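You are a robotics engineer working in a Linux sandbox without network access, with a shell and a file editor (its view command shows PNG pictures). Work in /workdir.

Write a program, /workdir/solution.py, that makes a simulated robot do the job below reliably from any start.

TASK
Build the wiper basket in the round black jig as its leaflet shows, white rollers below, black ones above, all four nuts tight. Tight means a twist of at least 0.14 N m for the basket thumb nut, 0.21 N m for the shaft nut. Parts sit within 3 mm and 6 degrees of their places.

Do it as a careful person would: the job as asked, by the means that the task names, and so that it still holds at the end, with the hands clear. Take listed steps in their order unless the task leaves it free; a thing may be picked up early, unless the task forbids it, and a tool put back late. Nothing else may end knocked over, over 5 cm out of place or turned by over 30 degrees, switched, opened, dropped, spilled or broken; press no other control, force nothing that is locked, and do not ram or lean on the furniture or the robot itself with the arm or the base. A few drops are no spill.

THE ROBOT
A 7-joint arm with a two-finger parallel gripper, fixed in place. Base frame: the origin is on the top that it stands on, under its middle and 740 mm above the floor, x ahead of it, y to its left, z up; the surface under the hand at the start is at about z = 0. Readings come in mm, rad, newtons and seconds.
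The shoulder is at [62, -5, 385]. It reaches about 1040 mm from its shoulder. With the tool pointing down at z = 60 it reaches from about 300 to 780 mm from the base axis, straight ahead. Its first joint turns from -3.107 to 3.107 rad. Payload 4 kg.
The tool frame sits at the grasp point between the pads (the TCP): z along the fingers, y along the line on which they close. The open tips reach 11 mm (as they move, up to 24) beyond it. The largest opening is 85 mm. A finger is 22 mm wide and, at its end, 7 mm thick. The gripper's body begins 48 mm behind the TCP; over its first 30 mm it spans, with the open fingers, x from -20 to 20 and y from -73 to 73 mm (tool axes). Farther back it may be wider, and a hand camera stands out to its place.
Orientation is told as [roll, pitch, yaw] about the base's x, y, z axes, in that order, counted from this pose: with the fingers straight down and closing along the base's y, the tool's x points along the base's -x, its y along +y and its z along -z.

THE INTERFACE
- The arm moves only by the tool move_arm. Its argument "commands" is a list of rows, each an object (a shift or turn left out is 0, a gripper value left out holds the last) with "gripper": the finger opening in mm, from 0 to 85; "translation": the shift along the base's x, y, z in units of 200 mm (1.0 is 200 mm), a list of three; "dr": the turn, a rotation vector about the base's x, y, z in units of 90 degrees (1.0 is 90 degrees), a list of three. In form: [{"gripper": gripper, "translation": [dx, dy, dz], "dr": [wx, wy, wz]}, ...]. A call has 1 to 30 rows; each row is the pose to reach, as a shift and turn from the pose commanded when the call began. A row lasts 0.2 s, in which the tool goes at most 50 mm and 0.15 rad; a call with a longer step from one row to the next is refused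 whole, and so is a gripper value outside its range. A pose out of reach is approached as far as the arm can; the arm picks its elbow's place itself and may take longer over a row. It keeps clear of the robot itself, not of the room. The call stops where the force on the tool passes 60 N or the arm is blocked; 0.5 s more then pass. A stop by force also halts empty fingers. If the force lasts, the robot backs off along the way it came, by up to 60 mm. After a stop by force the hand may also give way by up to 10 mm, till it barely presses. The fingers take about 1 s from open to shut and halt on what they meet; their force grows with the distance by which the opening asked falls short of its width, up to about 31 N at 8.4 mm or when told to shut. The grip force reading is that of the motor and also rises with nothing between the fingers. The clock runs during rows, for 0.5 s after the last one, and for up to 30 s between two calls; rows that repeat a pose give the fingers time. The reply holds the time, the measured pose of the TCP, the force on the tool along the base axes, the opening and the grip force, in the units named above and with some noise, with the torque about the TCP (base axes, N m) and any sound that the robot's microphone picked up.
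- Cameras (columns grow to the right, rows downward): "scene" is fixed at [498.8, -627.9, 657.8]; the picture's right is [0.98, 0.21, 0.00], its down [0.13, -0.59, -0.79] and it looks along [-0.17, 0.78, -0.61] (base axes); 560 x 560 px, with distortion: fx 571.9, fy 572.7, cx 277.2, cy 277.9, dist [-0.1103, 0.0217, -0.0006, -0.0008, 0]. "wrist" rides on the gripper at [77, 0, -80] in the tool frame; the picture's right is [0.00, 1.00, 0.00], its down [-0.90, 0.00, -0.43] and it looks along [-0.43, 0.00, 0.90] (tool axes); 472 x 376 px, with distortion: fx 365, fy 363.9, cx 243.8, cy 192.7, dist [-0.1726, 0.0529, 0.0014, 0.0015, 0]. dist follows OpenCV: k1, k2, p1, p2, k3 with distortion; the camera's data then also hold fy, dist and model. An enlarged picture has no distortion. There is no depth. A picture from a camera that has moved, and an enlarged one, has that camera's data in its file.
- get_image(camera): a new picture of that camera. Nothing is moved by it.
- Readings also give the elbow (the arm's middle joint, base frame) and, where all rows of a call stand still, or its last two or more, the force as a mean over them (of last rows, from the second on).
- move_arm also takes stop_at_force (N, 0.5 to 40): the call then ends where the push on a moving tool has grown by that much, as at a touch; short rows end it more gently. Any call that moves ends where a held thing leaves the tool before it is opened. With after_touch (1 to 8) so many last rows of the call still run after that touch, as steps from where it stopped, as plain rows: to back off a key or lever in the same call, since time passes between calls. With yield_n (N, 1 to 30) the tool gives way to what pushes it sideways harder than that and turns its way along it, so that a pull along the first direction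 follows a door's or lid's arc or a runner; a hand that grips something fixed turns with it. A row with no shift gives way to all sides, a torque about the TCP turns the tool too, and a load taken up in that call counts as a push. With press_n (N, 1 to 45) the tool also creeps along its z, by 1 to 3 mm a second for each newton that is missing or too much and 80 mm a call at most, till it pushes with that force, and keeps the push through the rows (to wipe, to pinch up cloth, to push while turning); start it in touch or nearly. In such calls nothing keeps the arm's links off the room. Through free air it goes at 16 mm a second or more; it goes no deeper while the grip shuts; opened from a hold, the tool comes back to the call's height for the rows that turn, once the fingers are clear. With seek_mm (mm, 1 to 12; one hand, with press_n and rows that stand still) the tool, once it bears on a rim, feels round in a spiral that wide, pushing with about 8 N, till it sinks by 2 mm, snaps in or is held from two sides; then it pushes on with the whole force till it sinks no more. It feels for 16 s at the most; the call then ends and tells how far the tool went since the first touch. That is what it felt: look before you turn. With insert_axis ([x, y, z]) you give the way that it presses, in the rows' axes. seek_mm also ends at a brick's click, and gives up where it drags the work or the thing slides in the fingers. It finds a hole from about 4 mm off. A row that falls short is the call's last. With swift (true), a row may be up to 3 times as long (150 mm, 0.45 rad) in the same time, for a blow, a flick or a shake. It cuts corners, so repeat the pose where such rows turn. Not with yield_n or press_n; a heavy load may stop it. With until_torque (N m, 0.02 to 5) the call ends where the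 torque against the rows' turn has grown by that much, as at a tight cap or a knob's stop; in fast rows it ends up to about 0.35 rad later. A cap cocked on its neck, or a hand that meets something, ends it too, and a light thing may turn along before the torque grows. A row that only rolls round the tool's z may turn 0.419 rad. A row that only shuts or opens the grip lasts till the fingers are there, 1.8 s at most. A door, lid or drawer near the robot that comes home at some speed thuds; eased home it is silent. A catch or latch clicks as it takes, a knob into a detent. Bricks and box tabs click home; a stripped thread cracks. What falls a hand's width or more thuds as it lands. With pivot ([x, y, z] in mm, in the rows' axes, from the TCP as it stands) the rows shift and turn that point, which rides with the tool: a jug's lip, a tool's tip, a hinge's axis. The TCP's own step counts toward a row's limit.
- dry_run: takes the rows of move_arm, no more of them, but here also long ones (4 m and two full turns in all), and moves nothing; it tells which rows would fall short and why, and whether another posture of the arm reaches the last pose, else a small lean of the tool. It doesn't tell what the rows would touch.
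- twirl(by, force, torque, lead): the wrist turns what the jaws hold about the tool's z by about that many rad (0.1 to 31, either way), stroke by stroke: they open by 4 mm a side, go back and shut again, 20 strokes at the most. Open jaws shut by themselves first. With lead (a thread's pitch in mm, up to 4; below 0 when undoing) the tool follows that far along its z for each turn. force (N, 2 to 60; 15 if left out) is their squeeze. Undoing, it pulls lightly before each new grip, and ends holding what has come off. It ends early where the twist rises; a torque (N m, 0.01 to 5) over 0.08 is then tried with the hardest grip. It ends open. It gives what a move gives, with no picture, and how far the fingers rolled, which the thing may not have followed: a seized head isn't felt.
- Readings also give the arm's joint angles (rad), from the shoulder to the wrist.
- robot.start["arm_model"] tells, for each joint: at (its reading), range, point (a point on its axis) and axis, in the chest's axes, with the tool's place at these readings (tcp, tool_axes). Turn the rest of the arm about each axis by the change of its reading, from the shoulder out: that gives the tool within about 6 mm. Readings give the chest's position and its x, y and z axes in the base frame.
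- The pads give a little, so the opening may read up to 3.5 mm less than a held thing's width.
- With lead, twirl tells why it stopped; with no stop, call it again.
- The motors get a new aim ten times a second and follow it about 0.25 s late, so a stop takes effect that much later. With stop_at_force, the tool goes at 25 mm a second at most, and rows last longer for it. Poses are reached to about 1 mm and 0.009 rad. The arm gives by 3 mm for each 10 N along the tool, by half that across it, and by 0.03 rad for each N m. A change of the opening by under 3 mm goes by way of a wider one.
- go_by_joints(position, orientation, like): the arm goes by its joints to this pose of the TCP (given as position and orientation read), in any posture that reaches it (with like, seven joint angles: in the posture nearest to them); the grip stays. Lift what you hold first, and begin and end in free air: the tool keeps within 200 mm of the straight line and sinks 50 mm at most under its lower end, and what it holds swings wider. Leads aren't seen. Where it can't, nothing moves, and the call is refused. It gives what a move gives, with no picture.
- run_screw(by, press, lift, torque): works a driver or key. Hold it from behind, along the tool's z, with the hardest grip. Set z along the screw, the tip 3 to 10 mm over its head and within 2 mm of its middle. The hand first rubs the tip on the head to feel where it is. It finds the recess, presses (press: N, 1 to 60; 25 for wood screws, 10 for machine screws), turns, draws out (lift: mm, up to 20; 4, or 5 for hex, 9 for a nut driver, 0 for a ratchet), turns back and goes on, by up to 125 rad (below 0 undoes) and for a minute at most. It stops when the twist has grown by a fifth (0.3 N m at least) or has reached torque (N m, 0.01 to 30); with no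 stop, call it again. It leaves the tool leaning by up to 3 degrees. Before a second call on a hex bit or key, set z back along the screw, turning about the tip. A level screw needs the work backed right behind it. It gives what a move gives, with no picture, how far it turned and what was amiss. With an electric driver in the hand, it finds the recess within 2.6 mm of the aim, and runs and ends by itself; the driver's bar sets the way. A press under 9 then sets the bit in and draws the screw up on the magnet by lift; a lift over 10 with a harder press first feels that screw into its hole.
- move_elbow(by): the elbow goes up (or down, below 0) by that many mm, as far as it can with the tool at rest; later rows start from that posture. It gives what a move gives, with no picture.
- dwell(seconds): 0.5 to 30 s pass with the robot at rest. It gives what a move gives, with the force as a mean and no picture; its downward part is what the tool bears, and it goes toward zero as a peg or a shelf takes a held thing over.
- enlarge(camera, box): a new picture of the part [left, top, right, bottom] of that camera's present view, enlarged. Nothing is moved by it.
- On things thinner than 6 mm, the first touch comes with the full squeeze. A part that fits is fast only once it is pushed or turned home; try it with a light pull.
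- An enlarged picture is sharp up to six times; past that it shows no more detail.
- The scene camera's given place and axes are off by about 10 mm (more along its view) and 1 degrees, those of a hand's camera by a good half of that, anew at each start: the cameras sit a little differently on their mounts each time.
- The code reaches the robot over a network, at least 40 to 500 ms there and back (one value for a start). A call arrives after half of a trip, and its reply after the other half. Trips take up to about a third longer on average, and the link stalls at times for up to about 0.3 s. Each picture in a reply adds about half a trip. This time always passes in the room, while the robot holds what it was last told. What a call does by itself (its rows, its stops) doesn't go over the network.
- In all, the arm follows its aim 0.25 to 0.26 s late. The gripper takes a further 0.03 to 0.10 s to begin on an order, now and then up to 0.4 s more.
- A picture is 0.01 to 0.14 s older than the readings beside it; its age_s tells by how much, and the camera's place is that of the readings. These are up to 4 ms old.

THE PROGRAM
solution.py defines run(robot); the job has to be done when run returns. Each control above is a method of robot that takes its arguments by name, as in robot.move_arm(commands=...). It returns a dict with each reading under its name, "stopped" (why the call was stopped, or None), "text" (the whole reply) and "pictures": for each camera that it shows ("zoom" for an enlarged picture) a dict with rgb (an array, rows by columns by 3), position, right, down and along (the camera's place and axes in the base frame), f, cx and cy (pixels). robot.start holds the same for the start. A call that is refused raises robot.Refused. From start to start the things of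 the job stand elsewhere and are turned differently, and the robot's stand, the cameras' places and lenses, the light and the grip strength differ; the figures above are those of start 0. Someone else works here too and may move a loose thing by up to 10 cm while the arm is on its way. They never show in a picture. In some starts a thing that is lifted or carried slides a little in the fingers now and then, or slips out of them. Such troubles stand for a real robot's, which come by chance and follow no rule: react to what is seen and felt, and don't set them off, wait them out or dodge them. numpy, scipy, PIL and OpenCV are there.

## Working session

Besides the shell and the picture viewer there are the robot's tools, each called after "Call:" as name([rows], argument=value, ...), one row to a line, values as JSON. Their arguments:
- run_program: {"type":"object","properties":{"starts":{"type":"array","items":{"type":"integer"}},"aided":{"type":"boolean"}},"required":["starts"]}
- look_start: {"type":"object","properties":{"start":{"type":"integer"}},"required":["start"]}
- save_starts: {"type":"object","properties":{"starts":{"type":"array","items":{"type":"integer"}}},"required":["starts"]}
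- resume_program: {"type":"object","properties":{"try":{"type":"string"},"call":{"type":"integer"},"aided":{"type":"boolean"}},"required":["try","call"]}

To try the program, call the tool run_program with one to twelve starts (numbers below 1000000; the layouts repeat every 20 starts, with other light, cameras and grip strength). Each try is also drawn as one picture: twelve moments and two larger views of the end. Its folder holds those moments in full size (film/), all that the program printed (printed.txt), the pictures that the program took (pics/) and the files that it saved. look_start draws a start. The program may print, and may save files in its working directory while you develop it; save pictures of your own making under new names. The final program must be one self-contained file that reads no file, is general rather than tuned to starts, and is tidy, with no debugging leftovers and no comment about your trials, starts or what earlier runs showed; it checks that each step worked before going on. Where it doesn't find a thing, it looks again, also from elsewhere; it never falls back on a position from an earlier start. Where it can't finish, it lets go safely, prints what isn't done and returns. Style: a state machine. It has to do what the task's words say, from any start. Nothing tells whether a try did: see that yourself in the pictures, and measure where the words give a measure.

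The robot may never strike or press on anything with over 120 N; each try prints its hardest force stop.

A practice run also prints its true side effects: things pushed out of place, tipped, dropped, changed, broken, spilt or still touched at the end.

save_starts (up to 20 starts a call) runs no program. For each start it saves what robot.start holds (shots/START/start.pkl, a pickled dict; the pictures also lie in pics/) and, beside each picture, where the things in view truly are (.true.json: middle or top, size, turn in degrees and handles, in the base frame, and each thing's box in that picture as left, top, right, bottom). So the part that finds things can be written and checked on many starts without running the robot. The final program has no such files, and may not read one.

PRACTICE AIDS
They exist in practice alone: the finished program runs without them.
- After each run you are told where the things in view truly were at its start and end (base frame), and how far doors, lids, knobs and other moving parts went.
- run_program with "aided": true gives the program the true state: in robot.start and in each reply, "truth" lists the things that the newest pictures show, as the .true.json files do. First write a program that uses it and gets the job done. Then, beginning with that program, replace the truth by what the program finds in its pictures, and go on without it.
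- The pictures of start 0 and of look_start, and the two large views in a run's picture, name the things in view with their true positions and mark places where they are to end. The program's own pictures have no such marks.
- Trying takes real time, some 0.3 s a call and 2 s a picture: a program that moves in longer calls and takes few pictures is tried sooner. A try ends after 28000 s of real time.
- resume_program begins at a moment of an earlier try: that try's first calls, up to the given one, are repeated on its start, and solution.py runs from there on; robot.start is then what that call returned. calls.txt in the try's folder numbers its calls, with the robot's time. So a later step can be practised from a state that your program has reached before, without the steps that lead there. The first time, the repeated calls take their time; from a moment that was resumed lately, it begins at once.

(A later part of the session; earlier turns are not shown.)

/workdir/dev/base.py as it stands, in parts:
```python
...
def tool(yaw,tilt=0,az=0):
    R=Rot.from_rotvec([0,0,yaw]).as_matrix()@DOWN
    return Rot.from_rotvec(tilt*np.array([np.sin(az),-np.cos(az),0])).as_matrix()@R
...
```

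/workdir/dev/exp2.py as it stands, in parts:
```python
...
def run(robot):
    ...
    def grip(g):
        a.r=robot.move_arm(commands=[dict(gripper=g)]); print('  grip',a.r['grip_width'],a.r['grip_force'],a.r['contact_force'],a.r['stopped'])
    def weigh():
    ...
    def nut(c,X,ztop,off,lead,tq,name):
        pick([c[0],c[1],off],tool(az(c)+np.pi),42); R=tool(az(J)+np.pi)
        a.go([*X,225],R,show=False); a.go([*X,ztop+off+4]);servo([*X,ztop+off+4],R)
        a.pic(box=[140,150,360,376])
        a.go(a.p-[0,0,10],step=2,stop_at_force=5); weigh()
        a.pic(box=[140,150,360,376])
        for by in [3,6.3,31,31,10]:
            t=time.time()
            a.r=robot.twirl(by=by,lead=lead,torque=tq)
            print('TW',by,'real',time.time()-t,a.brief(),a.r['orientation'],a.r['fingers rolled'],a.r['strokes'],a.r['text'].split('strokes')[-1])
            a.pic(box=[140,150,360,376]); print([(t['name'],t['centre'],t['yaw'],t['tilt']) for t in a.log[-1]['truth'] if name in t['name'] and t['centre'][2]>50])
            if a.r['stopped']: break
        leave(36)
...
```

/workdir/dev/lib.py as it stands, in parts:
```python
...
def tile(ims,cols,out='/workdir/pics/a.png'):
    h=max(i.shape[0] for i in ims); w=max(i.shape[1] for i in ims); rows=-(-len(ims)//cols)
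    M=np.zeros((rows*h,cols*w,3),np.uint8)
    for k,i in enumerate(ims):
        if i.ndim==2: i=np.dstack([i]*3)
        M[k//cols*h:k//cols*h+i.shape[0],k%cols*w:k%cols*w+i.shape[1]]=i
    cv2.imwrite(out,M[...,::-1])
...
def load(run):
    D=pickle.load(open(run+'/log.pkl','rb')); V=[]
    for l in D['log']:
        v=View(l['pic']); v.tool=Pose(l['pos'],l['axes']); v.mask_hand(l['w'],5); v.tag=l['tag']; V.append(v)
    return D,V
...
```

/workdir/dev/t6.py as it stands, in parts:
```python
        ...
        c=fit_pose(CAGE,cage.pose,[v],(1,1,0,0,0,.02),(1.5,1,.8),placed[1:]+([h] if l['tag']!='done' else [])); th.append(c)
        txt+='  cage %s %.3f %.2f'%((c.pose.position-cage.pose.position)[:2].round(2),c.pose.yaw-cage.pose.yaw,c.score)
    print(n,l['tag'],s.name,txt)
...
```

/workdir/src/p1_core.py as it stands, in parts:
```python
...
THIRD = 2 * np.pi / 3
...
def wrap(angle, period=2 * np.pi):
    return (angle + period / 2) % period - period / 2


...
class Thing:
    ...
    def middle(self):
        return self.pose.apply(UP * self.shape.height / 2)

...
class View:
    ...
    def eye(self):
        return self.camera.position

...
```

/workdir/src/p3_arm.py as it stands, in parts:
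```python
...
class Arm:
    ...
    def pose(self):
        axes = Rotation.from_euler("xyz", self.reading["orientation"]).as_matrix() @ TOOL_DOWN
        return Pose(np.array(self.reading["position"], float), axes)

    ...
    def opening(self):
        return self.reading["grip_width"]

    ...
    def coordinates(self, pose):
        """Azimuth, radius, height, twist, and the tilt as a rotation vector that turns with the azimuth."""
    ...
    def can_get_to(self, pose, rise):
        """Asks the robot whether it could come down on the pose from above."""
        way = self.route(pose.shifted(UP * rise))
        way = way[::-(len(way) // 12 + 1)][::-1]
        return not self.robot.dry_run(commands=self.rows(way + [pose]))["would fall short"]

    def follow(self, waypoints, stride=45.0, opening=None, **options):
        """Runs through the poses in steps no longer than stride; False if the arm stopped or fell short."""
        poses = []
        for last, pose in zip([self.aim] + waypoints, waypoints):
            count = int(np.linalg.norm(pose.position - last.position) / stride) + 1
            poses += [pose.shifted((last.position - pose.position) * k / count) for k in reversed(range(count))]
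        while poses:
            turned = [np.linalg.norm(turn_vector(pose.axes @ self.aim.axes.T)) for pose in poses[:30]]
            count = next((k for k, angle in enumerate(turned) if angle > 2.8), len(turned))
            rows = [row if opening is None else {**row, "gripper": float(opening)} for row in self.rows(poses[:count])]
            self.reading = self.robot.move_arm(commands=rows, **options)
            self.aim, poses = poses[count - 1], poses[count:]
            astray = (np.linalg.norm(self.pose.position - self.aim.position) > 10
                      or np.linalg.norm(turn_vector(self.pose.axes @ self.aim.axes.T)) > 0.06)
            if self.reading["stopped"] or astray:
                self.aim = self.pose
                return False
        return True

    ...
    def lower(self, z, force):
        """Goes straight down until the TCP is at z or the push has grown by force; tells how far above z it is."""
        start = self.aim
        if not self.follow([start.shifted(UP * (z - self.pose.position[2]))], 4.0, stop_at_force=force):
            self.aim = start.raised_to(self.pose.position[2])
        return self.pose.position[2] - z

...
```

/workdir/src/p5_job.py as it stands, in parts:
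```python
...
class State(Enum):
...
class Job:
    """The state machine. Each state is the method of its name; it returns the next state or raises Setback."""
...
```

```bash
            self.bench.loose = [thing for thing in self.bench.loose if thing.shape.name != name]
            raise Setback(f"the {name} has slipped out of the fingers")

    def look_at_held(self):
        self.still_held()
        view = self.eye.look()
        self.held = measure_in_hand(self.held, view)
        return view

    def let_go(self):
        """Opens the fingers a little and draws the hand up off the part."""
        shape, self.held = self.held.shape, None
        self.arm.grip(shape.grip[0] + RELEASE_ROOM)
        self.arm.rise_to(self.arm.pose.position[2] + 30, stride=12.0)

    def tool_for(self, height):
        """The tool pose that puts the held part's foot at this height on its way to the seat."""
        seat = self.bench.seat(self.step)
        yaw = (self.arm.aim @ self.held.pose).yaw if self.plan is None else self.plan.part.yaw
        if self.held.shape.star:
            yaw = seat.yaw + THIRD * round((yaw - seat.yaw) / THIRD)
        part = standing(seat.position + UP * (height - self.step.seat), yaw)
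        return part @ self.held.pose.inverse()

    def held_height(self):
        return self.bench.cage.local((self.arm.pose @ self.held.pose).position)[2]

    def lower_held(self, height, force):
        """Lowers the held part's foot to the height; tells how far above it the foot is."""
        return self.arm.lower(self.arm.pose.position[2] + height - self.held_height(), force)

    # ------------------------------------------------------------ states

    def locate_jig(self):
        """Finds the jig, calibrates the hand camera on it and takes stock of the parts."""
        arm, attempt = self.arm, self.tries["setback"]
        if attempt:
            view = self.look_from(arm.pose_at((-0.6, 0.3, 1.2)[attempt % 3], 420, self.SURVEY_HEIGHT, tilt_y=-0.45))
            view = View(self.robot.get_image(camera="scene")["pictures"]["scene"]) if attempt < 3 else view
        else:
            view = View(self.robot.start["pictures"]["scene"])
        middle = spot_jig(view, arm.shoulder + 250 * heading(0.0), 650)
        sightings = []
        for z, twist in ((self.SURVEY_HEIGHT, 0), (185, -1.3), (185, 0), (185, 1.3)):
            if middle is not None:
                view = self.look_from(self.over(middle, z, twist))
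                middle = spot_jig(view, middle, 60)
            if middle is None:
                raise Setback("the jig is not in view")
            sightings.append((view, fit_jig(view, middle)))
        views = [view for view, _ in sightings] + self.look_round(middle, 0)
        self.bench = Bench(self.eye.calibrate(views, sightings))
        self.planner = Planner(arm, self.bench)
        self.bench.take_stock(views)
        return State.CHOOSE

    def survey(self):
        """Looks for the loose parts anew."""
        if self.tries["survey"] == self.MOST_SURVEYS:
            print(f"no {self.step.shape.name} is to be found")
            return State.GIVE_UP
        jig, round_number = self.bench.jig.pose.position, self.tries["survey"]
        self.tries["survey"] += 1
        views = self.look_round(jig, round_number)
        views += [self.look_from(self.over(jig, 290, twist)) for twist in (-1.6, 1.6)]
        self.bench.take_stock(views)
        return State.CHOOSE

    def choose(self):
        """Chooses the next part; whatever stands on the jig is cleared away before the cage goes in."""
        if not self.steps_left:
            return State.WITHDRAW
        bench, jig = self.bench, self.bench.jig.pose.position
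        in_the_way = [thing for thing in bench.loose if not bench.fitted and thing.shape is not CAGE
                      and np.linalg.norm((thing.surface - jig)[:, :2], axis=1).min() < JIG_RADIUS - 5]
        choice = in_the_way or [thing for thing in bench.loose if thing.shape is self.step.shape]
        if not choice:
            return State.SURVEY
        self.clearing = bool(in_the_way)
        self.target = min(choice, key=lambda thing: level_distance(thing.middle, jig) + 500 * (not thing.upright))
        return State.APPROACH if self.tries["pick"] < self.MOST_PICKS else State.GIVE_UP

    def approach(self):
        """Looks at the part from close by, since it may have been moved."""
        thing, bench = self.target, self.bench
        self.plan = self.planner.grasp(thing)
        if self.plan is None:
            bench.loose.remove(thing)
            raise Setback(f"the {thing.shape.name} cannot be gripped where it is")
        tool = self.plan.tool
        self.travel(tool.shifted(-90 * tool.axes[:, 2]).shifted(UP * 20), min(thing.shape.grip[0] + 40, FULLY_OPEN))
        others = [other for other in bench.fitted + bench.loose if other is not thing]
        seen = examine(thing.shape, thing.pose, [self.eye.look()], bench.jig, others)
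        if seen.score < 0.6 * thing.score or seen.score < 0.3:
            print(f"the {thing.shape.name} is not where it was")
            return State.SURVEY
        thing.pose = seen.pose
        self.plan = self.planner.grasp(thing) or self.plan
        return State.GRASP

    def grasp(self):
        arm, thing, tool = self.arm, self.target, self.plan.tool
        width = thing.shape.grip[0]
        self.tries["pick"] += 1
        clear = thing.surface[:, 2].max() + 30 if thing.shape is not CAGE else tool.position[2] + 45
        self.travel(tool.raised_to(max(clear, tool.position[2] + 15)), width + APPROACH_ROOM)
        if arm.lower(tool.position[2], 8) > 4:
            raise Setback(f"the hand met something on its way down to the {thing.shape.name}")
        arm.settle(tool)
        in_hand = arm.pose.inverse() @ thing.pose
        arm.grip(0)
        if abs(arm.opening - width) > 4:
            found = arm.opening
            arm.grip(max(width, found) + APPROACH_ROOM)
            raise Setback(f"the fingers shut to {found:.0f} mm, not on the {thing.shape.name}")
        off_centre = in_hand.apply(UP * thing.shape.grip[1])[1]
        self.held = squared_up(Thing(thing.shape, in_hand.shifted([0, -off_centre, 0])))
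        if thing.shape in TUBES and self.held.pose.lean < np.pi / 2:
            self.held.pose = self.held.pose @ Pose(UP * thing.shape.height, turn([0, np.pi, 0]))
        self.bench.loose.remove(thing)
        arm.rise_to(tool.position[2] + 25, stride=8.0)
        return State.INSPECT

    def inspect(self):
        """Measures how the part sits in the fingers, and whether it can be fitted as it is."""
        self.look_at_held()
        pose = self.held.pose
        slant, off_axis = np.pi - pose.lean, level_distance(self.held.middle, MIDDLE)
        if self.step.pitch:
            suitable = slant < 0.05 and off_axis < 1.5
        else:
            suitable = slant < 0.4 or self.held.shape is CAGE
        self.plan = self.planner.fitting(self.held, self.step) if suitable and not self.clearing else None
        return State.ALIGN if self.plan else State.SET_DOWN

    def set_down(self):
        """Sets the part down on a free spot, to be gripped anew when its turn comes."""
        arm, plan = self.arm, self.planner.parking(self.held)
        if plan is None:
            raise Setback(f"there is no room to set the {self.held.shape.name} down")
        self.travel(plan.tool.shifted(UP * 30))
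        self.look_at_held()
        tool = plan.part @ self.held.pose.inverse()
        arm.move(tool.shifted(UP * 8), 10.0)
        if arm.lower(tool.position[2] - 2, 3) > 7:
            np.maximum.at(self.bench.clutter, self.bench.grid.cells(Thing(self.held.shape, plan.part).surface), 30)
            raise Setback("something lies on the spot")
        self.still_held()
        self.bench.loose.append(Thing(self.held.shape, Pose(at_height((arm.pose @ self.held.pose).position,
                                                                      plan.part.position[2]), plan.part.axes), 0.7))
        self.let_go()
        return State.CHOOSE

    def align(self):
        """Brings the part over its rod and measures both in one picture, so that the camera's errors cancel."""
        arm, bench, step = self.arm, self.bench, self.step
        self.travel(self.tool_for(step.gates[0] + 32))
        view = self.look_at_held()
        if bench.fitted:
            others = bench.fitted[1:] + [Thing(self.held.shape, view.tool @ self.held.pose)]
            cage = fit_pose(CAGE, bench.cage, [view], (0.6, 0.6, 0, 0, 0, 0.01), (1.5, 1.0, 0.8), others)
            if cage.score > 0.35:
                bench.fitted[0] = cage
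        target = self.tool_for(step.gates[0] + 3)
        misses = self.tries["miss"]
        if misses > 1:
            target = target.nudged(np.r_[(0.7 + 0.1 * misses) * heading(2.4 * misses),
                                         0, 0, 0.015 * step.shape.star * (-1) ** misses])
        arm.move(target, 10.0)
        arm.settle(target)
        self.still_held()
        return State.INSERT

    def insert(self):
        """Lowers the part over its rod, by feel."""
        step = self.step
        if step.pitch:
            self.lower_held(step.gates[0] - 7, 5)
            through = step.gates[0] - self.held_height() > 1.2
        else:
            depth = self.bench.cage.local(self.plan.part.position)[2]
            through = any(self.lower_held(depth, force) < 1.5 for force in (6, 9, 12, 15))
        self.still_held()
        if not through:
            self.tries["miss"] += 1
            raise Setback(f"the {step.shape.name} stopped {self.held_height() - step.seat:.0f} mm above its seat")
        if step.pitch:
            return State.TIGHTEN
        self.let_go()
        return State.CONFIRM

    def tighten(self):
        """Runs the nut down its thread until the wrist feels the torque."""
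        step, self.held = self.step, None
        for _ in range(6):
            ending = self.arm.twirl(31, step.pitch, step.torque)
            if ending:
                break
        self.tight = "torque asked for" in ending
        self.arm.grip(step.shape.grip[0] + RELEASE_ROOM + 4)
        return State.CONFIRM

    def confirm(self):
        """Looks whether the part sits on its seat."""
        arm, bench, step = self.arm, self.bench, self.step
        seat = bench.seat(step)
        arm.rise_to(max(seat.position[2] + step.shape.height + 85, JIG_TOP + SHAFT_TOP + 45))
        views = [self.eye.look()]
        arm.move(self.over(seat.position, arm.aim.position[2] + 10, 0.8 if arm.coordinates(arm.aim)[3] < 0 else -0.8))
        views.append(self.eye.look())
        fits = [fit_pose(step.shape, seat.shifted(UP * above), views, (0.6, 0.6, 1.0, 0.005, 0.005, 0.01),
                         (1.5, 1.0, 1.0), bench.fitted) for above in np.arange(0, step.gates[0] - step.seat + 1, 4.0)]
        part = max(fits, key=lambda thing: thing.score - 0.05 * (thing is not fits[0]))
        above = part.pose.position[2] - seat.position[2]
        if part.score < 0.35:
            raise Setback(f"the {step.shape.name} is not on its rod")
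        if above > 2.5 or (step.pitch and not self.tight):
            print(f"the {step.shape.name} sits {above:.0f} mm above its seat")
            self.target = part
            return State.TAKE_OFF
        bench.fitted.append(Thing(step.shape, standing(at_height(part.pose.position, seat.position[2]), part.pose.yaw)))
        print(f"fitted: {step.shape.name}")
        self.tries.clear()
        return State.CHOOSE

    def take_off(self):
        raise Setback("not yet")

    def recover(self):
        """Draws the hand straight up and goes on from what it holds."""
        arm = self.arm
        if self.bench is None:
            return State.LOCATE_JIG
        near_jig = level_distance(arm.pose.position, self.bench.jig.pose.position) < JIG_RADIUS + 20
        if self.held and near_jig:
            arm.rise_to(arm.pose.position[2] + self.step.gates[0] + 15 - self.held_height(), stride=10.0)
        else:
            arm.rise_to(min(arm.pose.position[2] + 60, self.SURVEY_HEIGHT), stride=15.0)
        return State.INSPECT if self.held else State.CHOOSE

    def give_up(self):
        if self.held:
            self.set_down()
        return State.WITHDRAW

    def withdraw(self):
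        self.arm.rise_to(self.SURVEY_HEIGHT)
        return State.DONE


def run(robot):
    Job(robot).run()
E
python3 - <<'E'
s=open('/workdir/src/p1_core.py').read()
s=s.replace('''from dataclasses import dataclass, field
from enum import Enum, auto
''','''import heapq
from collections import Counter
from dataclasses import dataclass, field
from enum import Enum, auto
from functools import cache
from itertools import product
''')
open('/workdir/src/p1_core.py','w').write(s)
E
python3 --version; sed -i 's#p\[1-4\]\*#p[1-5]*#' dev/lib.py
cat > dev/t5.py <<'E'
exec(open('dev/lib.py').read())
ims=[]
for run in sys.argv[1:]:
    D,V,j,m=prep(run); b=bench_colour(V,j.pose.position)
    for v in V: v.sort_colours(b)
    B=Bench(j); t=time.time(); B.take_stock(V); print(run,'time',time.time()-t)
    T=true_things(D['truth'])
    print(' | '.join('%s %.2f lean%.2f z%.0f d%.0f'%(x.shape.name[:7],x.score,x.pose.lean,x.pose.position[2],min([np.linalg.norm(x.middle-t.middle) for t in T if t.shape is x.shape]+[999])) for x in B.loose),len(B.loose))
    H=B.heights(); im=cv2.applyColorMap((H/270*255).clip(0,255).astype(np.uint8),cv2.COLORMAP_TURBO)[::-1,::-1,::-1]
    ims.append(cv2.resize(im[50:-50,50:-50],None,fx=2.4,fy=2.4,interpolation=0))
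    t=time.time(); print(len(B.obstacles(j.pose.position,300)),time.time()-t)
tile(ims,3)
E
python3 dev/t5.py runs/009_start0 runs/009_start1 runs/009_start3
```

```text
Python 3.13.15
runs/009_start0 time 36.65310883522034
thumb n 0.88 lean0.00 z-0 d1 | spider 0.87 lean0.00 z-0 d1 | black r 0.87 lean0.01 z0 d0 | spreade 0.87 lean0.00 z0 d1 | spacer  0.87 lean0.01 z-0 d1 | spider 0.86 lean0.00 z0 d1 | white r 0.84 lean0.01 z-0 d0 | thumb n 0.84 lean0.00 z0 d1 | thumb n 0.83 lean0.00 z-0 d1 | black r 0.81 lean0.00 z0 d0 | black r 0.78 lean0.00 z-0 d1 | shaft n 0.75 lean0.00 z0 d1 | white r 0.73 lean0.01 z0 d1 | rod cag 0.72 lean0.01 z0 d1 | white r 0.67 lean0.01 z0 d0 15
6835 0.05223655700683594
runs/009_start1 time 38.016096115112305
thumb n 0.93 lean0.00 z-0 d0 | spacer  0.91 lean0.01 z0 d1 | spider 0.91 lean0.00 z-0 d1 | thumb n 0.91 lean0.00 z0 d0 | spider 0.90 lean0.00 z-0 d1 | spreade 0.90 lean0.00 z-0 d1 | black r 0.89 lean0.01 z0 d0 | thumb n 0.88 lean0.00 z0 d1 | white r 0.83 lean0.00 z8 d0 | black r 0.82 lean0.00 z8 d0 | shaft n 0.76 lean0.00 z0 d0 | rod cag 0.75 lean0.00 z-0 d0 | white r 0.73 lean0.00 z0 d0 | white r 0.69 lean0.00 z0 d0 | black r 0.61 lean1.58 z12 d0 15
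7654 0.03912544250488281
runs/009_start3 time 35.05927228927612
spacer  0.89 lean0.03 z-0 d1 | black r 0.88 lean0.01 z0 d1 | spider 0.88 lean0.00 z-0 d1 | spreade 0.87 lean0.00 z-0 d1 | black r 0.86 lean0.00 z0 d1 | spider 0.86 lean0.00 z0 d1 | thumb n 0.86 lean0.00 z0 d1 | thumb n 0.85 lean0.00 z-0 d0 | thumb n 0.84 lean0.00 z0 d0 | white r 0.83 lean0.01 z8 d1 | shaft n 0.81 lean0.00 z0 d1 | white r 0.76 lean0.01 z0 d0 | white r 0.76 lean0.00 z0 d1 | rod cag 0.72 lean0.00 z-0 d1 | black r 0.64 lean0.00 z8 d1 15
7508 0.047823190689086914
```

View /workdir/pics/a.png

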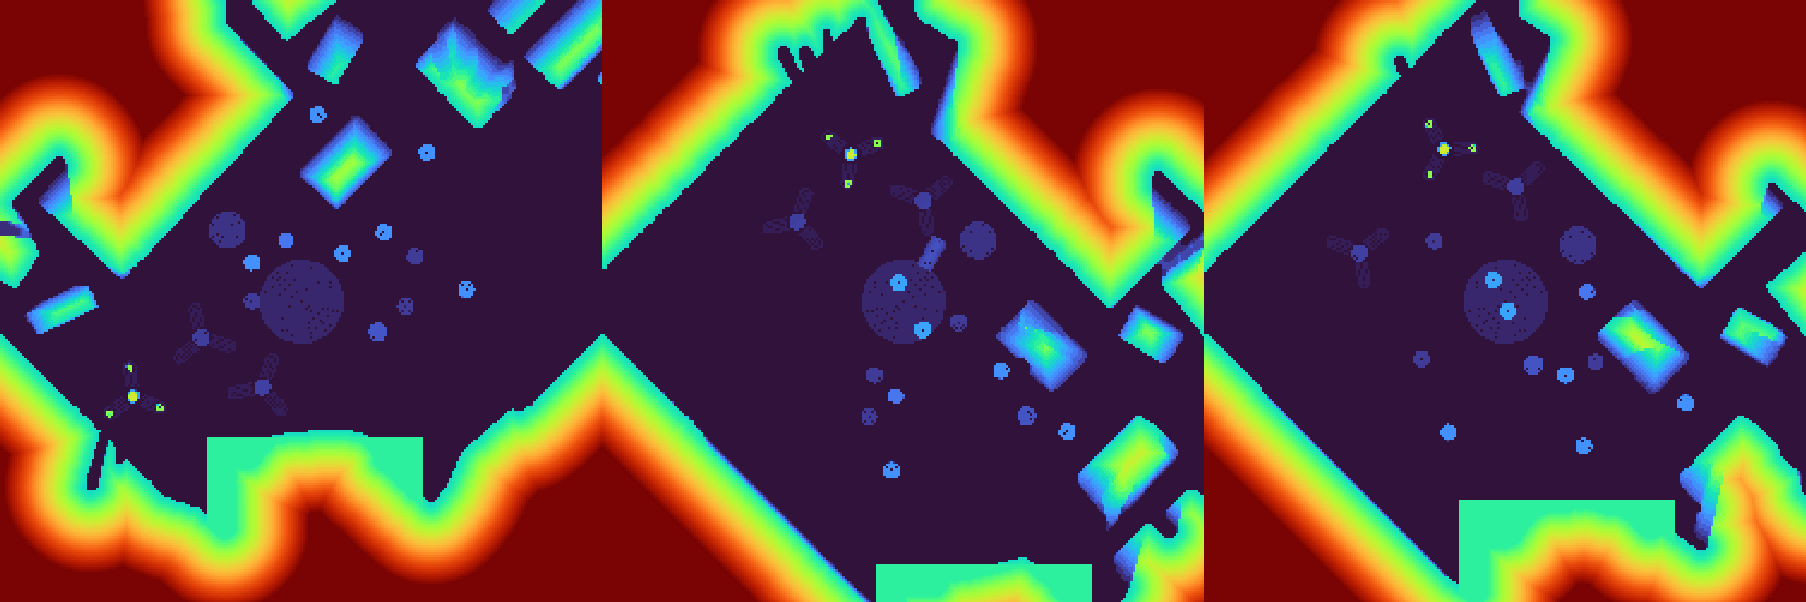

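```bash
cd /workdir && cat > dev/diag.py <<'E'


import pickle, time
np.set_printoptions(precision=2,suppress=True,linewidth=200)
class Spy:
    def __init__(s,robot): s.r=robot; s.start=robot.start; s.Refused=robot.Refused; s.n=0; s.pics=0; s.truth=robot.start.get('truth'); s.t=0; s.maxf=0
    def __getattr__(s,name):
        def f(**kw):
            r=getattr(s.r,name)(**kw); s.n+=1
            if name=='get_image': s.pics+=1; s.truth=r.get('truth')
            s.t=r.get('time',s.t)
            if name=='dry_run':
                if r['would fall short']: print('      dry',str(r['would fall short'])[:80],r['text'][-260:].replace('\n',' '))
            elif name=='twirl': print('      twirl',r['fingers rolled'],r['position'],r['contact_force'],r['stopped'])
            elif name=='move_arm' and ('stop_at_force' in kw or r['stopped'] or 'sound' in r['text'] or 'reach' in r['text']):
                extra=[l for l in r['text'].split('\n') if 'sound' in l or 'reach' in l]
                print('      move',kw.get('stop_at_force'),r['position'],r['contact_force'],r['grip_width'],(r['stopped'] or '')[:50],extra)
            return r
        return f
def run(robot):
    spy=Spy(robot); job=Job(spy); t0=time.time(); views=[]; marks=[]
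    look=job.eye.look
    def look2():
        v=look(); views.append(dict(n=spy.pics,call=spy.n,image=v.image.astype(np.uint8),cam=(v.camera.position,v.camera.axes),cal=job.eye.mount is not None,tool=(v.tool.position,v.tool.axes),w=job.arm.opening,truth=spy.truth)); return v
    job.eye.look=look2
    def wrapstate(name):
        f=getattr(job,name)
        def g():
            print(f'[{spy.t:.0f}s real {time.time()-t0:.0f} call {spy.n} pic {spy.pics}] {name}')
            r=f()
            if name in('locate_jig','survey') and job.bench: print('   ',' | '.join('%s %.2f %s%s'%(x.shape.name[:7],x.score,x.middle.round().astype(int),' lean%.2f'%x.pose.lean if x.pose.lean>.06 else '') for x in job.bench.loose))
            if name=='choose' and job.target is not None and r is State.APPROACH: print('   ',job.target.shape.name,job.target.middle,'clearing' if job.clearing else '')
            if name in('approach','inspect','set_down') and job.plan: 
                c=job.arm.coordinates(job.plan.tool); print('    plan r %.0f z %.1f twist %.2f tilt %.2f %.2f cost %.0f'%(c[1],c[2],c[3],c[4],c[5],job.plan.cost))
            if name in('grasp','inspect','align') and job.held: print('    held',job.held.pose.position,'axis',job.held.pose.axes[:,2]*100,'%.2f'%job.held.score,'w',job.arm.opening)
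            if name=='align' and job.bench.fitted: c=job.bench.fitted[0]; print('    cage',(c.pose.position-job.bench.jig.pose.position)[:2],'%.3f %.2f'%(wrap(c.pose.yaw-job.bench.jig.pose.yaw,THIRD),c.score))
            if name=='confirm' and spy.truth: print('    truth',[(t['name'][:7],t['centre'][2],t['tilt']) for t in spy.truth if np.hypot(*(t['centre'][:2]-job.bench.jig.pose.position[:2]))<66][-8:])
            marks.append((name,spy.pics,spy.n))
            return r
        setattr(job,name,g)
    for st in State:
        if st is not State.DONE: wrapstate(st.name.lower())
    global examine
    ex=examine
    def ex2(shape,pose,vs,*a):
        t=ex(shape,pose,vs,*a)
        if len(vs)==1: print('    examine %.2f'%t.score,t.pose.position-pose.position)
        return t
    examine=ex2
    try: job.run()
    finally:
        m=job.eye.mount
        pickle.dump(dict(views=views,marks=marks,mount=m and (m.position,m.axes),bench=job.eye.bench_colour,jig=job.bench and (job.bench.jig.pose.position,job.bench.jig.pose.axes),truth=robot.start.get('truth')),open('log.pkl','wb'))
E
cat > build.sh <<'E'
#!/bin/sh
cd /workdir
cat src/p1_core.py > solution.py; printf '\n\n' >> solution.py
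cat src/p2_find.py src/p2b_parts.py src/p3_arm.py src/p4_plan.py src/p5_job.py >> solution.py
[ "$1" = diag ] && cat dev/diag.py >> solution.py
python3 -m py_compile solution.py && wc -l solution.py
E
chmod +x build.sh; ./build.sh diag
```

```text
1523 solution.py
```

Call:
run_program(starts=[19], aided=true)

```text
start 19: the program crashed; ended at 73 s after 30 calls; force stops 0; side effects: none; picture: runs/010_start19/film.png
truly, at the start (base frame, mm): rod cage middle [774.0, 254.0, 77.0], turned -128.0 degrees; steel spider middle [520.0, 356.0, 9.0], turned -146.0 degrees; steel spider middle [685.0, 150.0, 9.0], turned -126.0 degrees; white wiper roller middle [346.0, 16.0, 25.0], turned -90.0 degrees; white wiper roller middle [380.0, 51.0, 25.0], turned 138.0 degrees; white wiper roller middle [463.0, -60.0, 33.0], turned 27.0 degrees; black wiper roller middle [258.0, -128.0, 25.0], turned 75.0 degrees; black wiper roller middle [559.0, 244.0, 25.0], turned -52.0 degrees; black wiper roller middle [333.0, -148.0, 25.0], turned 148.0 degrees; spacer tube middle [437.0, -137.0, 19.0], turned 40.0 degrees; spreader dish middle [550.0, 45.0, 7.0], turned -65.0 degrees; basket thumb nut middle [589.0, 299.0, 8.0], turned -46.0 degrees; basket thumb nut middle [440.0, 275.0, 8.0], turned 123.0 degrees; basket thumb nut middle [219.0, 109.0, 8.0], turned -139.0 degrees; shaft nut middle [395.0, 216.0, 13.0], turned -130.0 degrees; wiper basket leaflet middle [698.0, -95.0, 133.0], turned -136.0 degrees
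truly, at the end (base frame, mm): rod cage middle [774.0, 254.0, 77.0], turned -128.0 degrees; steel spider middle [520.0, 356.0, 9.0], turned -146.0 degrees; steel spider middle [685.0, 150.0, 9.0], turned -126.0 degrees; white wiper roller middle [346.0, 16.0, 25.0], turned -90.0 degrees; white wiper roller middle [380.0, 51.0, 25.0], turned 138.0 degrees; white wiper roller middle [463.0, -60.0, 33.0], turned 27.0 degrees; black wiper roller middle [258.0, -128.0, 25.0], turned 75.0 degrees; black wiper roller middle [559.0, 244.0, 25.0], turned -52.0 degrees; black wiper roller middle [333.0, -148.0, 25.0], turned 148.0 degrees; spacer tube middle [437.0, -137.0, 19.0], turned 40.0 degrees; spreader dish middle [550.0, 45.0, 7.0], turned -65.0 degrees; basket thumb nut middle [589.0, 299.0, 8.0], turned -46.0 degrees; basket thumb nut middle [440.0, 275.0, 8.0], turned 123.0 degrees; basket thumb nut middle [219.0, 109.0, 8.0], turned -139.0 degrees; shaft nut middle [395.0, 216.0, 13.0], turned -130.0 degrees; wiper basket leaflet middle [698.0, -95.0, 133.0], turned -136.0 degrees
[0s real 0 call 0 pic 0] locate_jig
    thumb n 0.91 [589 300   8] | spreade 0.88 [551  46   6] | black r 0.87 [ 334 -148   25] | thumb n 0.85 [440 275   8] | spider 0.84 [676 158   9] | black r 0.84 [560 245  25] | spider 0.83 [514 367   9] | black r 0.80 [ 259 -128   25] | spacer  0.77 [ 438 -137   19] | thumb n 0.76 [220 109   8] | rod cag 0.70 [766 263  77] | white r 0.68 [380  51  25] | shaft n 0.66 [396 216  13] | white r 0.66 [346  16  25] | white r 0.63 [464 -60  33]
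[43s real 73 call 29 pic 13] choose
    rod cage [765.67 262.91  77.13] 
[43s real 73 call 29 pic 13] approach
Traceback (most recent call last):
  File "solution.py", line 1520, in run
    try: job.run()
         ~~~~~~~^^
  File "solution.py", line 1158, in run
    state = getattr(self, state.name.lower())()
  File "solution.py", line 1500, in g
    r=f()
  File "solution.py", line 1304, in approach
    self.plan = self.planner.grasp(thing)
                ~~~~~~~~~~~~~~~~~~^^^^^^^
  File "solution.py", line 1044, in grasp
    return self.best(options, width + APPROACH_ROOM, obstacles, 70)
           ~~~~~~~~~^^^^^^^^^^^^^^^^^^^^^^^^^^^^^^^^^^^^^^^^^^^^^^^
  File "solution.py", line 1006, in best
    elif self.arm.can_get_to(options[k].tool, rise):
         ~~~~~~~~~~~~~~~~~~~^^^^^^^^^^^^^^^^^^^^^^^
  File "solution.py", line 873, in can_get_to
    return not self.robot.dry_run(commands=self.rows(way + [pose]))["would fall short"]
               ~~~~~~~~~~~~~~~~~~^^^^^^^^^^^^^^^^^^^^^^^^^^^^^^^^^^
  File "solution.py", line 1483, in f
    if r['would fall short']: print('      dry',str(r['would fall short'])[:80],r['text'][-260:].replace('\n',' '))
       ~^^^^^^^^^^^^^^^^^^^^
KeyError: 'would fall short'
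```

```bash
cd /workdir && grep -h -i -A3 "fall short\|dry" runs/00[234]_start19/printed.txt | cut -c1-400 | head -20; sed -i 's/return not self.robot.dry_run(commands=self.rows(way + \[pose\]))\["would fall short"\]/return not self.robot.dry_run(commands=self.rows(way + [pose])).get("would fall short")/' src/p3_arm.py; sed -i "s/if r\['would fall short'\]: print('      dry',str(r\['would fall short'\])\[:80\],r\['text'\]\[-260:\].replace('\\\\n',' '))/if r.get('would fall short') or s.n<40: print('      dry',list(r),r['text'][-260:].replace('\\\\n',' '))/" dev/diag.py; grep -n "dry" dev/diag.py; ./build.sh diag
```

```text
{'stopped': None, 'text': 'would fall short: row 1 (row 1: joint 7 at its end (1 is at the shoulder); short by 162.0 mm and 0.0 rad; no clear posture reaches the last pose from here)', 'would fall short': 'row 1 (row 1: joint 7 at its end (1 is at the shoulder); short by 162.0 mm and 0.0 rad; no clear posture reaches the last pose from here)', 'truth': [{'name': 'rod cage', 'centre': [774.0, 254.0
{'stopped': None, 'text': 'would fall short: row 1 (row 1: joint 4 at its end (1 is at the shoulder); short by 105.0 mm and 0.0 rad; no clear posture reaches the last pose from here; it does with the tool turned by [-0.192, 0.192, 0.0] rad about the base axes)', 'would fall short': 'row 1 (row 1: joint 4 at its end (1 is at the shoulder); short by 105.0 mm and 0.0 rad; no clear posture reaches the
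{'stopped': None, 'text': 'every row is in reach', 'every row is in reach': '', 'truth': [{'name': 'rod cage', 'centre': [774.0, 254.0, 77.0], 'size': [101.0, 90.0, 155.0], 'yaw': -128.0, 'tilt': 0, 'foot_top_z': [0.0, 155.0]}, {'name': 'steel spider', 'centre': [520.0, 356.0, 9.0], 'size': [101.0, 90.0, 17.0], 'yaw': -146.0, 'tilt': 0, 'foot_top_z': [0.0, 17.0]}, {'name': 'steel spider', 'centre'
go [490. 165. 120.] n 5 real 1.2 t 6.0 p [490.4, 162.1, 120.1] F [0.3, -0.7, 0.8] T [-0.01, -0.01, -0.01] w 85.1 gf 0.0 q [0.876, 0.897, 0.829, 1.829, -0.887, 0.838, -2.731] stop None rerr [ 0.    -0.002  0.   ]
go [490. 165. 120.] n 1 real 1.3 t 6.8 p [490.3, 165.7, 119.8] F [0.3, 0.1, -0.3] T [0.04, 0.03, 0.02] w 85.1 gf 0.0 q [0.883, 0.897, 0.829, 1.827, -0.888, 0.838, -2.738] stop None rerr [0. 0. 0.]
12:            if name=='dry_run':
13:                if r.get('would fall short') or s.n<40: print('      dry',list(r),r['text'][-260:].replace('\n',' '))
1523 solution.py
```

Call:
run_program(starts=[19], aided=true)

```text
start 19: the program ran to its end; ended at 779 s after 408 calls; force stops 0; side effects: none; picture: runs/011_start19/film.png
truly, at the start (base frame, mm): rod cage middle [774.0, 254.0, 77.0], turned -128.0 degrees; steel spider middle [520.0, 356.0, 9.0], turned -146.0 degrees; steel spider middle [685.0, 150.0, 9.0], turned -126.0 degrees; white wiper roller middle [346.0, 16.0, 25.0], turned -90.0 degrees; white wiper roller middle [380.0, 51.0, 25.0], turned 138.0 degrees; white wiper roller middle [463.0, -60.0, 33.0], turned 27.0 degrees; black wiper roller middle [258.0, -128.0, 25.0], turned 75.0 degrees; black wiper roller middle [559.0, 244.0, 25.0], turned -52.0 degrees; black wiper roller middle [333.0, -148.0, 25.0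], turned 148.0 degrees; spacer tube middle [437.0, -137.0, 19.0], turned 40.0 degrees; spreader dish middle [550.0, 45.0, 7.0], turned -65.0 degrees; basket thumb nut middle [589.0, 299.0, 8.0], turned -46.0 degrees; basket thumb nut middle [440.0, 275.0, 8.0], turned 123.0 degrees; basket thumb nut middle [219.0, 109.0, 8.0], turned -139.0 degrees; shaft nut middle [395.0, 216.0, 13.0], turned -130.0 degrees; wiper basket leaflet middle [698.0, -95.0, 133.0], turned -136.0 degrees
truly, at the end (base frame, mm): rod cage middle [482.0, 155.0, 85.0], turned -135.0 degrees; steel spider middle [482.0, 156.0, 129.0], turned -135.0 degrees; steel spider middle [483.0, 155.0, 73.0], turned -135.0 degrees; white wiper roller middle [487.0, 210.0, 38.0], turned -164.0 degrees; white wiper roller middle [508.0, 130.0, 38.0], turned -107.0 degrees; white wiper roller middle [428.0, 152.0, 38.0], turned 101.0 degrees; black wiper roller middle [428.0, 151.0, 94.0], turned 52.0 degrees; black wiper roller middle [508.0, 129.0, 94.0], turned -55.0 degrees; black wiper roller middle [486.0, 211.0, 94.0], turned -58.0 degrees; spreader dish middle [550.0, 45.0, 7.0], turned -65.0 degrees; basket thumb nut middle [589.0, 299.0, 8.0], turned -46.0 degrees; basket thumb nut middle [440.0, 275.0, 8.0], turned 123.0 degrees; basket thumb nut middle [219.0, 109.0, 8.0], turned -139.0 degrees; shaft nut middle [395.0, 216.0, 13.0], turned -130.0 degrees
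survey
    spreade 0.90 [551  46   6] | thumb n 0.86 [590 300   8] | thumb n 0.82 [441 275   8] | thumb n 0.81 [220 109   8] | shaft n 0.70 [396 216  13]
[499s real 606 call 296 pic 75] choose
    thumb nut [440.85 275.36   7.71] 
[499s real 606 call 296 pic 75] approach
    examine 0.22 [-0.27 -0.   -0.02]
the thumb nut is not where it was
    plan r 470 z 27.5 twist -1.05 tilt 0.00 0.00 cost 0
[515s real 626 call 299 pic 76] survey
    thumb n 0.90 [441 275   8] | thumb n 0.88 [590 300   8] | spreade 0.84 [551  46   6] | thumb n 0.79 [220 109   8] | shaft n 0.68 [396 216  13]
[552s real 708 call 323 pic 87] choose
    thumb nut [440.63 275.41   7.71] 
[552s real 708 call 323 pic 87] approach
    examine 0.24 [-0.05 -0.13 -0.02]
the thumb nut is not where it was
    plan r 470 z 27.5 twist -1.05 tilt 0.00 0.00 cost 0
[576s real 738 call 326 pic 88] survey
    thumb n 0.87 [590 300   8] | thumb n 0.84 [441 276   8] | spreade 0.83 [552  46   6] | thumb n 0.76 [220 109   8] | shaft n 0.71 [396 217  13]
[618s real 828 call 350 pic 99] choose
    thumb nut [440.92 275.71   7.7 ] 
[618s real 828 call 350 pic 99] approach
    examine 0.21 [-0.47 -0.23 -0.02]
the thumb nut is not where it was
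    plan r 470 z 27.4 twist -1.05 tilt 0.00 0.00 cost 0
[646s real 860 call 353 pic 100] survey
    spreade 0.87 [551  46   6] | thumb n 0.85 [590 300   8] | thumb n 0.82 [441 275   8] | thumb n 0.79 [220 109   8] | shaft n 0.66 [396 217  13]
[682s real 945 call 377 pic 111] choose
    thumb nut [440.69 275.39   7.75] 
[682s real 945 call 377 pic 111] approach
    examine 0.22 [-0.5   0.08 -0.01]
the thumb nut is not where it was
    plan r 470 z 27.5 twist -1.05 tilt 0.00 0.00 cost 0
[711s real 979 call 380 pic 112] survey
    thumb n 0.89 [590 300   8] | spreade 0.85 [552  46   6] | thumb n 0.81 [441 276   8] | thumb n 0.80 [220 109   8] | shaft n 0.73 [396 216  13]
[751s real 1057 call 404 pic 123] choose
    thumb nut [440.83 275.62   7.73] 
[751s real 1057 call 404 pic 123] approach
    examine 0.20 [-0.29 -0.37 -0.02]
the thumb nut is not where it was
    plan r 470 z 27.5 twist -1.05 tilt 0.00 0.00 cost 0
[776s real 1085 call 407 pic 124] survey
no thumb nut is to be found
    thumb n 0.89 [590 300   8] | spreade 0.85 [552  46   6] | thumb n 0.81 [441 276   8] | thumb n 0.80 [220 109   8] | shaft n 0.73 [396 216  13]
[776s real 1085 call 407 pic 124] give_up
[776s real 1085 call 407 pic 124] withdraw
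Not done: thumb nut, thumb nut, thumb nut, spreader dish, shaft nut
```

```bash
cd /workdir && cut -c1-190 runs/011_start19/printed.txt | grep -v "\] \(choose\|grasp\|align\|insert\|inspect\|confirm\)" | head -175
cat > dev/show.py <<'E'
exec(open('dev/lib.py').read())
D=pickle.load(open(sys.argv[1]+'/log.pkl','rb')); want=[int(a) for a in sys.argv[2:]]
ims=[v['image'] for n in want for v in D['views'] if v['n']==n]
tile(ims,min(len(ims),4))
E
python3 dev/show.py runs/011_start19 76 88
```

```text
[0s real 0 call 0 pic 0] locate_jig
    thumb n 0.88 [589 300   8] | black r 0.88 [ 334 -148   25] | spreade 0.87 [551  46   6] | thumb n 0.86 [220 109   8] | black r 0.85 [560 245  25] | spider 0.85 [676 158   9] | spider 0.8
    rod cage [765.73 262.92  77.13] 
[43s real 69 call 29 pic 13] approach
      dry ['stopped', 'text', 'every row is in reach', 'truth', 'pictures'] every row is in reach
    examine 0.59 [-0.27 -0.64  0.  ]
      dry ['stopped', 'text', 'every row is in reach', 'truth', 'pictures'] every row is in reach
    plan r 749 z 141.9 twist 0.00 tilt 0.00 -0.24 cost 28
      move 8 [761.6, 261.2, 142.4] [0.7, 0.5, -0.4] 30.7  []
    held [-29.63  -0.34 139.32] axis [ 23.56   0.3  -97.19] 1.00 w 11.7
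      dry ['stopped', 'text', 'every row is in reach', 'truth', 'pictures'] every row is in reach
    plan r 443 z 150.8 twist -0.15 tilt -0.04 -0.24 cost 0
    held [-31.48   0.4  139.3 ] axis [ 23.88   0.13 -97.11] 0.74 w 11.7
    held [-33.4    0.66 139.01] axis [ 25.4   -0.03 -96.72] 0.76 w 11.7
      move 6 [471.8, 162.9, 151.0] [-0.4, -0.2, -2.1] 11.7  []
fitted: rod cage
    truth [('rod cag', 85.0, 0)]
    white roller [380.53  51.21  25.12] 
[109s real 120 call 54 pic 18] approach
    examine 0.65 [-0.07 -0.33  0.01]
    plan r 324 z 56.7 twist -2.09 tilt 0.00 0.00 cost 0
      move 8 [380.1, 51.2, 54.8] [0.3, 0.9, -0.4] 42.4  []
    held [-0.31  0.06 56.97] axis [   0.06   -0.18 -100.  ] 1.00 w 23.7
    plan r 467 z 91.8 twist -0.28 tilt 0.00 -0.00 cost 44
    held [-0.89  0.37 56.79] axis [   0.38   -0.13 -100.  ] 0.70 w 23.7
    held [-0.64  0.44 56.74] axis [   0.05    0.06 -100.  ] 0.74 w 23.7
    cage [-0.59  0.25] -0.001 0.78
      move 6 [507.6, 129.9, 91.3] [0.4, -1.0, -1.3] 23.7  []
fitted: white roller
    truth [('rod cag', 85.0, 0), ('white w', 38.0, 0)]
    white roller [346.07  15.46  25.08] 
[155s real 167 call 81 pic 23] approach
    examine 0.72 [0.33 0.31 0.01]
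    plan r 287 z 56.6 twist 1.88 tilt 0.00 0.00 cost 0
      move 8 [346.4, 16.7, 56.4] [0.0, 0.6, 0.0] 42.3  []
    held [-0.17 -0.76 56.61] axis [  0.4    2.3  -99.97] 1.00 w 23.5
    plan r 476 z 91.2 twist 0.06 tilt -0.01 0.00 cost 44
    held [-0.73  0.3  56.26] axis [ -0.51   1.04 -99.99] 0.84 w 23.5
    held [-0.62  0.38 56.13] axis [ -0.63   0.79 -99.99] 0.76 w 23.5
    cage [0.27 0.05] 0.010 0.75
      move 6 [486.7, 210.7, 91.5] [0.2, -0.3, -0.6] 23.5  []
fitted: white roller
    truth [('rod cag', 85.0, 0), ('white w', 38.0, 0), ('white w', 38.0, 0)]
    white roller [464.11 -59.45  33.07] 
[194s real 218 call 104 pic 28] approach
    examine 0.60 [-0.02  0.01  0.02]
    plan r 408 z 64.6 twist 0.00 tilt 0.00 0.00 cost 0
      move 8 [463.8, -59.9, 64.8] [-1.0, 0.2, 0.3] 42.5  []
    held [ 0.12 -0.16 57.51] axis [   0.3     0.48 -100.  ] 1.00 w 23.8
    plan r 399 z 92.2 twist 0.67 tilt 0.00 -0.00 cost 44
    held [-1.94  0.53 57.15] axis [   0.53   -0.01 -100.  ] 0.68 w 23.8
    held [-1.72  0.73 57.02] axis [   0.35   -0.37 -100.  ] 0.78 w 23.8
    cage [0.1  0.61] 0.003 0.65
      move 6 [428.5, 152.2, 93.0] [-0.3, 0.3, -0.1] 23.8  []
fitted: white roller
    truth [('rod cag', 85.0, 0), ('white w', 38.0, 0), ('white w', 38.0, 0), ('white w', 38.0, 0)]
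    spider [676.09 158.21   8.53] 
[234s real 266 call 126 pic 33] approach
    examine 0.84 [-0.35 -1.17 -0.04]
    plan r 635 z 30.0 twist 0.21 tilt 0.00 0.00 cost 1
      move 8 [675.9, 157.0, 29.6] [1.2, 0.2, 0.4] 41.9  []
    held [-0.06 -0.01 29.61] axis [  -0.32    0.14 -100.  ] 1.00 w 23.9
    plan r 446 z 123.5 twist -0.07 tilt 0.00 0.00 cost 60
    held [-0.48  0.39 28.96] axis [  -0.24   -0.07 -100.  ] 0.79 w 23.9
    held [-0.46  0.46 28.9 ] axis [  -0.27    0.16 -100.  ] 0.77 w 23.9
    cage [0.06 0.33] 0.002 0.65
      move 6 [474.4, 163.9, 123.1] [-2.1, -3.0, -1.6] 23.9  []
fitted: spider
    truth [('rod cag', 85.0, 0), ('steel s', 73.0, 0), ('white w', 38.0, 0), ('white w', 38.0, 0), ('white w', 38.0, 0)]
    spacer tube [ 437.94 -136.63   19.39] 
[266s real 302 call 147 pic 38] approach
    examine 0.79 [-0.33 -0.2  -0.01]
    plan r 401 z 45.5 twist -0.42 tilt 0.00 0.00 cost 0
      move 8 [437.3, -136.1, 47.2] [-0.1, -0.4, -0.3] 40.3  []
    held [ 0.44  0.71 45.7 ] axis [ -1.73  -3.22 -99.93] 1.00 w 22.0
    plan r 446 z 127.3 twist -0.11 tilt 0.03 -0.02 cost 0
    held [-1.55  0.83 45.79] axis [  1.76  -2.93 -99.94] 0.78 w 22.0
    held [-1.73  0.83 45.93] axis [  2.72  -2.77 -99.92] 0.80 w 22.0
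    cage [0.21 0.44] 0.002 0.58
      move 6 [476.7, 164.7, 208.3] [0.2, -0.4, 0.4] 22.0 stopped in row 3: the force on the tool changed by []
      move 9 [476.5, 164.7, 207.9] [-0.3, 0.1, 0.0] 22.0 stopped in row 3: the force on the tool changed by []
      move 12 [474.8, 163.3, 127.4] [-0.8, -2.2, 1.4] 21.3  []
fitted: spacer tube
    truth [('rod cag', 85.0, 0), ('steel s', 73.0, 0), ('white w', 38.0, 0), ('white w', 38.0, 0), ('white w', 38.0, 0), ('spacer ', 101.0, 0)]
    black roller [560.35 245.19  25.01] 
[310s real 349 call 174 pic 43] approach
    examine 0.95 [-0.11 -0.47 -0.03]
    plan r 557 z 56.5 twist -0.63 tilt 0.00 0.00 cost 0
      move 8 [560.5, 244.7, 57.4] [-0.4, 0.0, -0.6] 41.7  []
    held [ 0.13 -0.25 57.43] axis [ -0.82   0.76 -99.99] 1.00 w 23.6
    plan r 469 z 126.8 twist -0.54 tilt -0.00 0.00 cost 0
    held [-2.01  0.38 57.35] axis [  -0.22    0.35 -100.  ] 0.89 w 23.6
    held [-2.    0.26 57.39] axis [  -0.32    0.55 -100.  ] 0.85 w 23.3
    cage [0.04 0.09] -0.002 0.69
      move 6 [509.8, 129.6, 179.5] [-1.9, 0.2, -0.5] 23.3 stopped in row 6: the force on the tool changed by []
      move 9 [510.3, 129.7, 128.4] [-3.3, -2.0, 0.2] 23.3  []
      move 12 [510.4, 129.5, 126.8] [-3.8, -0.2, 0.2] 23.3  []
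fitted: black roller
    truth [('rod cag', 85.0, 0), ('steel s', 73.0, 0), ('white w', 38.0, 0), ('white w', 38.0, 0), ('white w', 38.0, 0), ('black w', 94.0, 0), ('spacer ', 101.0, 0)]
    black roller [ 333.65 -147.87   25.04] 
[345s real 401 call 199 pic 48] approach
    examine 0.83 [-0.25  0.28 -0.01]
    plan r 311 z 56.6 twist -1.47 tilt 0.00 0.00 cost 0
      move 8 [332.7, -147.3, 56.7] [0.3, 0.8, -0.1] 42.5  []
    held [ 0.17  0.42 56.47] axis [ -0.33  -1.27 -99.99] 1.00 w 23.4
    plan r 476 z 126.1 twist 0.33 tilt 0.01 -0.00 cost 0
    held [-0.49  0.68 56.55] axis [   0.46   -0.5  -100.  ] 0.99 w 23.4
    held [-0.35  0.79 56.68] axis [  -0.07   -0.51 -100.  ] 0.78 w 23.4
    cage [0.39 0.11] 0.003 0.53
      move 6 [486.0, 210.3, 126.8] [-0.9, -2.9, 0.8] 23.4  []
fitted: black roller
    truth [('rod cag', 85.0, 0), ('steel s', 73.0, 0), ('white w', 38.0, 0), ('white w', 38.0, 0), ('white w', 38.0, 0), ('black w', 94.0, 0), ('black w', 94.0, 0), ('spacer ', 101.0, 0)]
    black roller [ 259.03 -128.44   25.03] 
[383s real 449 call 221 pic 53] approach
    examine 0.74 [-0.26  0.11 -0.  ]
    plan r 238 z 58.5 twist 1.24 tilt -0.23 0.08 cost 27
      move 8 [261.6, -126.6, 57.6] [-0.1, 0.4, 0.2] 42.5  []
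    held [ 9.22 -0.5  57.19] axis [-22.24   1.52 -97.48] 1.00 w 23.6
    plan r 403 z 127.1 twist -0.12 tilt 0.02 0.23 cost 0
    held [ 8.35  0.25 57.21] axis [-22.91   0.86 -97.34] 0.86 w 23.6
    held [ 8.13  0.44 57.34] axis [-22.99   0.5  -97.32] 0.90 w 23.6
    cage [0.4  0.46] -0.001 0.62
      move 6 [432.4, 152.9, 126.9] [-3.7, -1.9, 2.2] 23.6  []
fitted: black roller
    truth [('steel s', 73.0, 0), ('white w', 38.0, 0), ('white w', 38.0, 0), ('white w', 38.0, 0), ('black w', 94.0, 0), ('black w', 94.0, 0), ('black w', 94.0, 0), ('spacer ', 101.0, 0)]
    spider [513.91 366.63   8.52] 
[425s real 504 call 248 pic 58] approach
    examine 0.81 [-0.32 -0.74 -0.04]
    plan r 583 z 30.0 twist 0.42 tilt 0.00 0.00 cost 0
      move 8 [513.4, 366.9, 29.9] [0.2, -0.2, -0.4] 41.8  []
    held [ 0.09 -0.01 30.12] axis [  -0.02    0.14 -100.  ] 1.00 w 23.8
    plan r 446 z 150.6 twist 0.92 tilt -0.01 0.01 cost 0
    held [-0.72  0.21 30.13] axis [ -1.16   0.15 -99.99] 0.70 w 23.8
    held [-0.39  0.3  29.98] axis [ -2.03   0.07 -99.98] 0.74 w 23.8
    cage [0.33 0.77] -0.002 0.69
      move 6 [474.1, 164.6, 150.4] [-0.9, -3.0, -0.6] 23.8  []
fitted: spider
    truth [('steel s', 73.0, 0), ('white w', 38.0, 0), ('white w', 38.0, 0), ('white w', 38.0, 0), ('black w', 94.0, 0), ('black w', 94.0, 0), ('black w', 94.0, 0), ('spacer ', 101.0, 0)]
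    thumb nut [440.3  275.53   7.77] 
[456s real 552 call 269 pic 63] approach
    examine 0.23 [ 0.19 -0.1  -0.02]
the thumb nut is not where it was
    plan r 469 z 27.5 twist -1.05 tilt 0.00 0.00 cost 0
[460s real 556 call 272 pic 64] survey
    spreade 0.90 [551  46   6] | thumb n 0.86 [590 300   8] | thumb n 0.82 [441 275   8] | thumb n 0.81 [220 109   8] | shaft n 0.70 [396 216  13]
    thumb nut [440.85 275.36   7.71] 
[499s real 606 call 296 pic 75] approach
    examine 0.22 [-0.27 -0.   -0.02]
the thumb nut is not where it was
    plan r 470 z 27.5 twist -1.05 tilt 0.00 0.00 cost 0
[515s real 626 call 299 pic 76] survey
    thumb n 0.90 [441 275   8] | thumb n 0.88 [590 300   8] | spreade 0.84 [551  46   6] | thumb n 0.79 [220 109   8] | shaft n 0.68 [396 216  13]
    thumb nut [440.63 275.41   7.71] 
[552s real 708 call 323 pic 87] approach
    examine 0.24 [-0.05 -0.13 -0.02]
the thumb nut is not where it was
    plan r 470 z 27.5 twist -1.05 tilt 0.00 0.00 cost 0
[576s real 738 call 326 pic 88] survey
    thumb n 0.87 [590 300   8] | thumb n 0.84 [441 276   8] | spreade 0.83 [552  46   6] | thumb n 0.76 [220 109   8] | shaft n 0.71 [396 217  13]
    thumb nut [440.92 275.71   7.7 ] 
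[618s real 828 call 350 pic 99] approach
    examine 0.21 [-0.47 -0.23 -0.02]
the thumb nut is not where it was
    plan r 470 z 27.4 twist -1.05 tilt 0.00 0.00 cost 0
[646s real 860 call 353 pic 100] survey
    spreade 0.87 [551  46   6] | thumb n 0.85 [590 300   8] | thumb n 0.82 [441 275   8] | thumb n 0.79 [220 109   8] | shaft n 0.66 [396 217  13]
    thumb nut [440.69 275.39   7.75] 
[682s real 945 call 377 pic 111] approach
    examine 0.22 [-0.5   0.08 -0.01]
the thumb nut is not where it was
    plan r 470 z 27.5 twist -1.05 tilt 0.00 0.00 cost 0
[711s real 979 call 380 pic 112] survey
    thumb n 0.89 [590 300   8] | spreade 0.85 [552  46   6] | thumb n 0.81 [441 276   8] | thumb n 0.80 [220 109   8] | shaft n 0.73 [396 216  13]
    thumb nut [440.83 275.62   7.73] 
[751s real 1057 call 404 pic 123] approach
```

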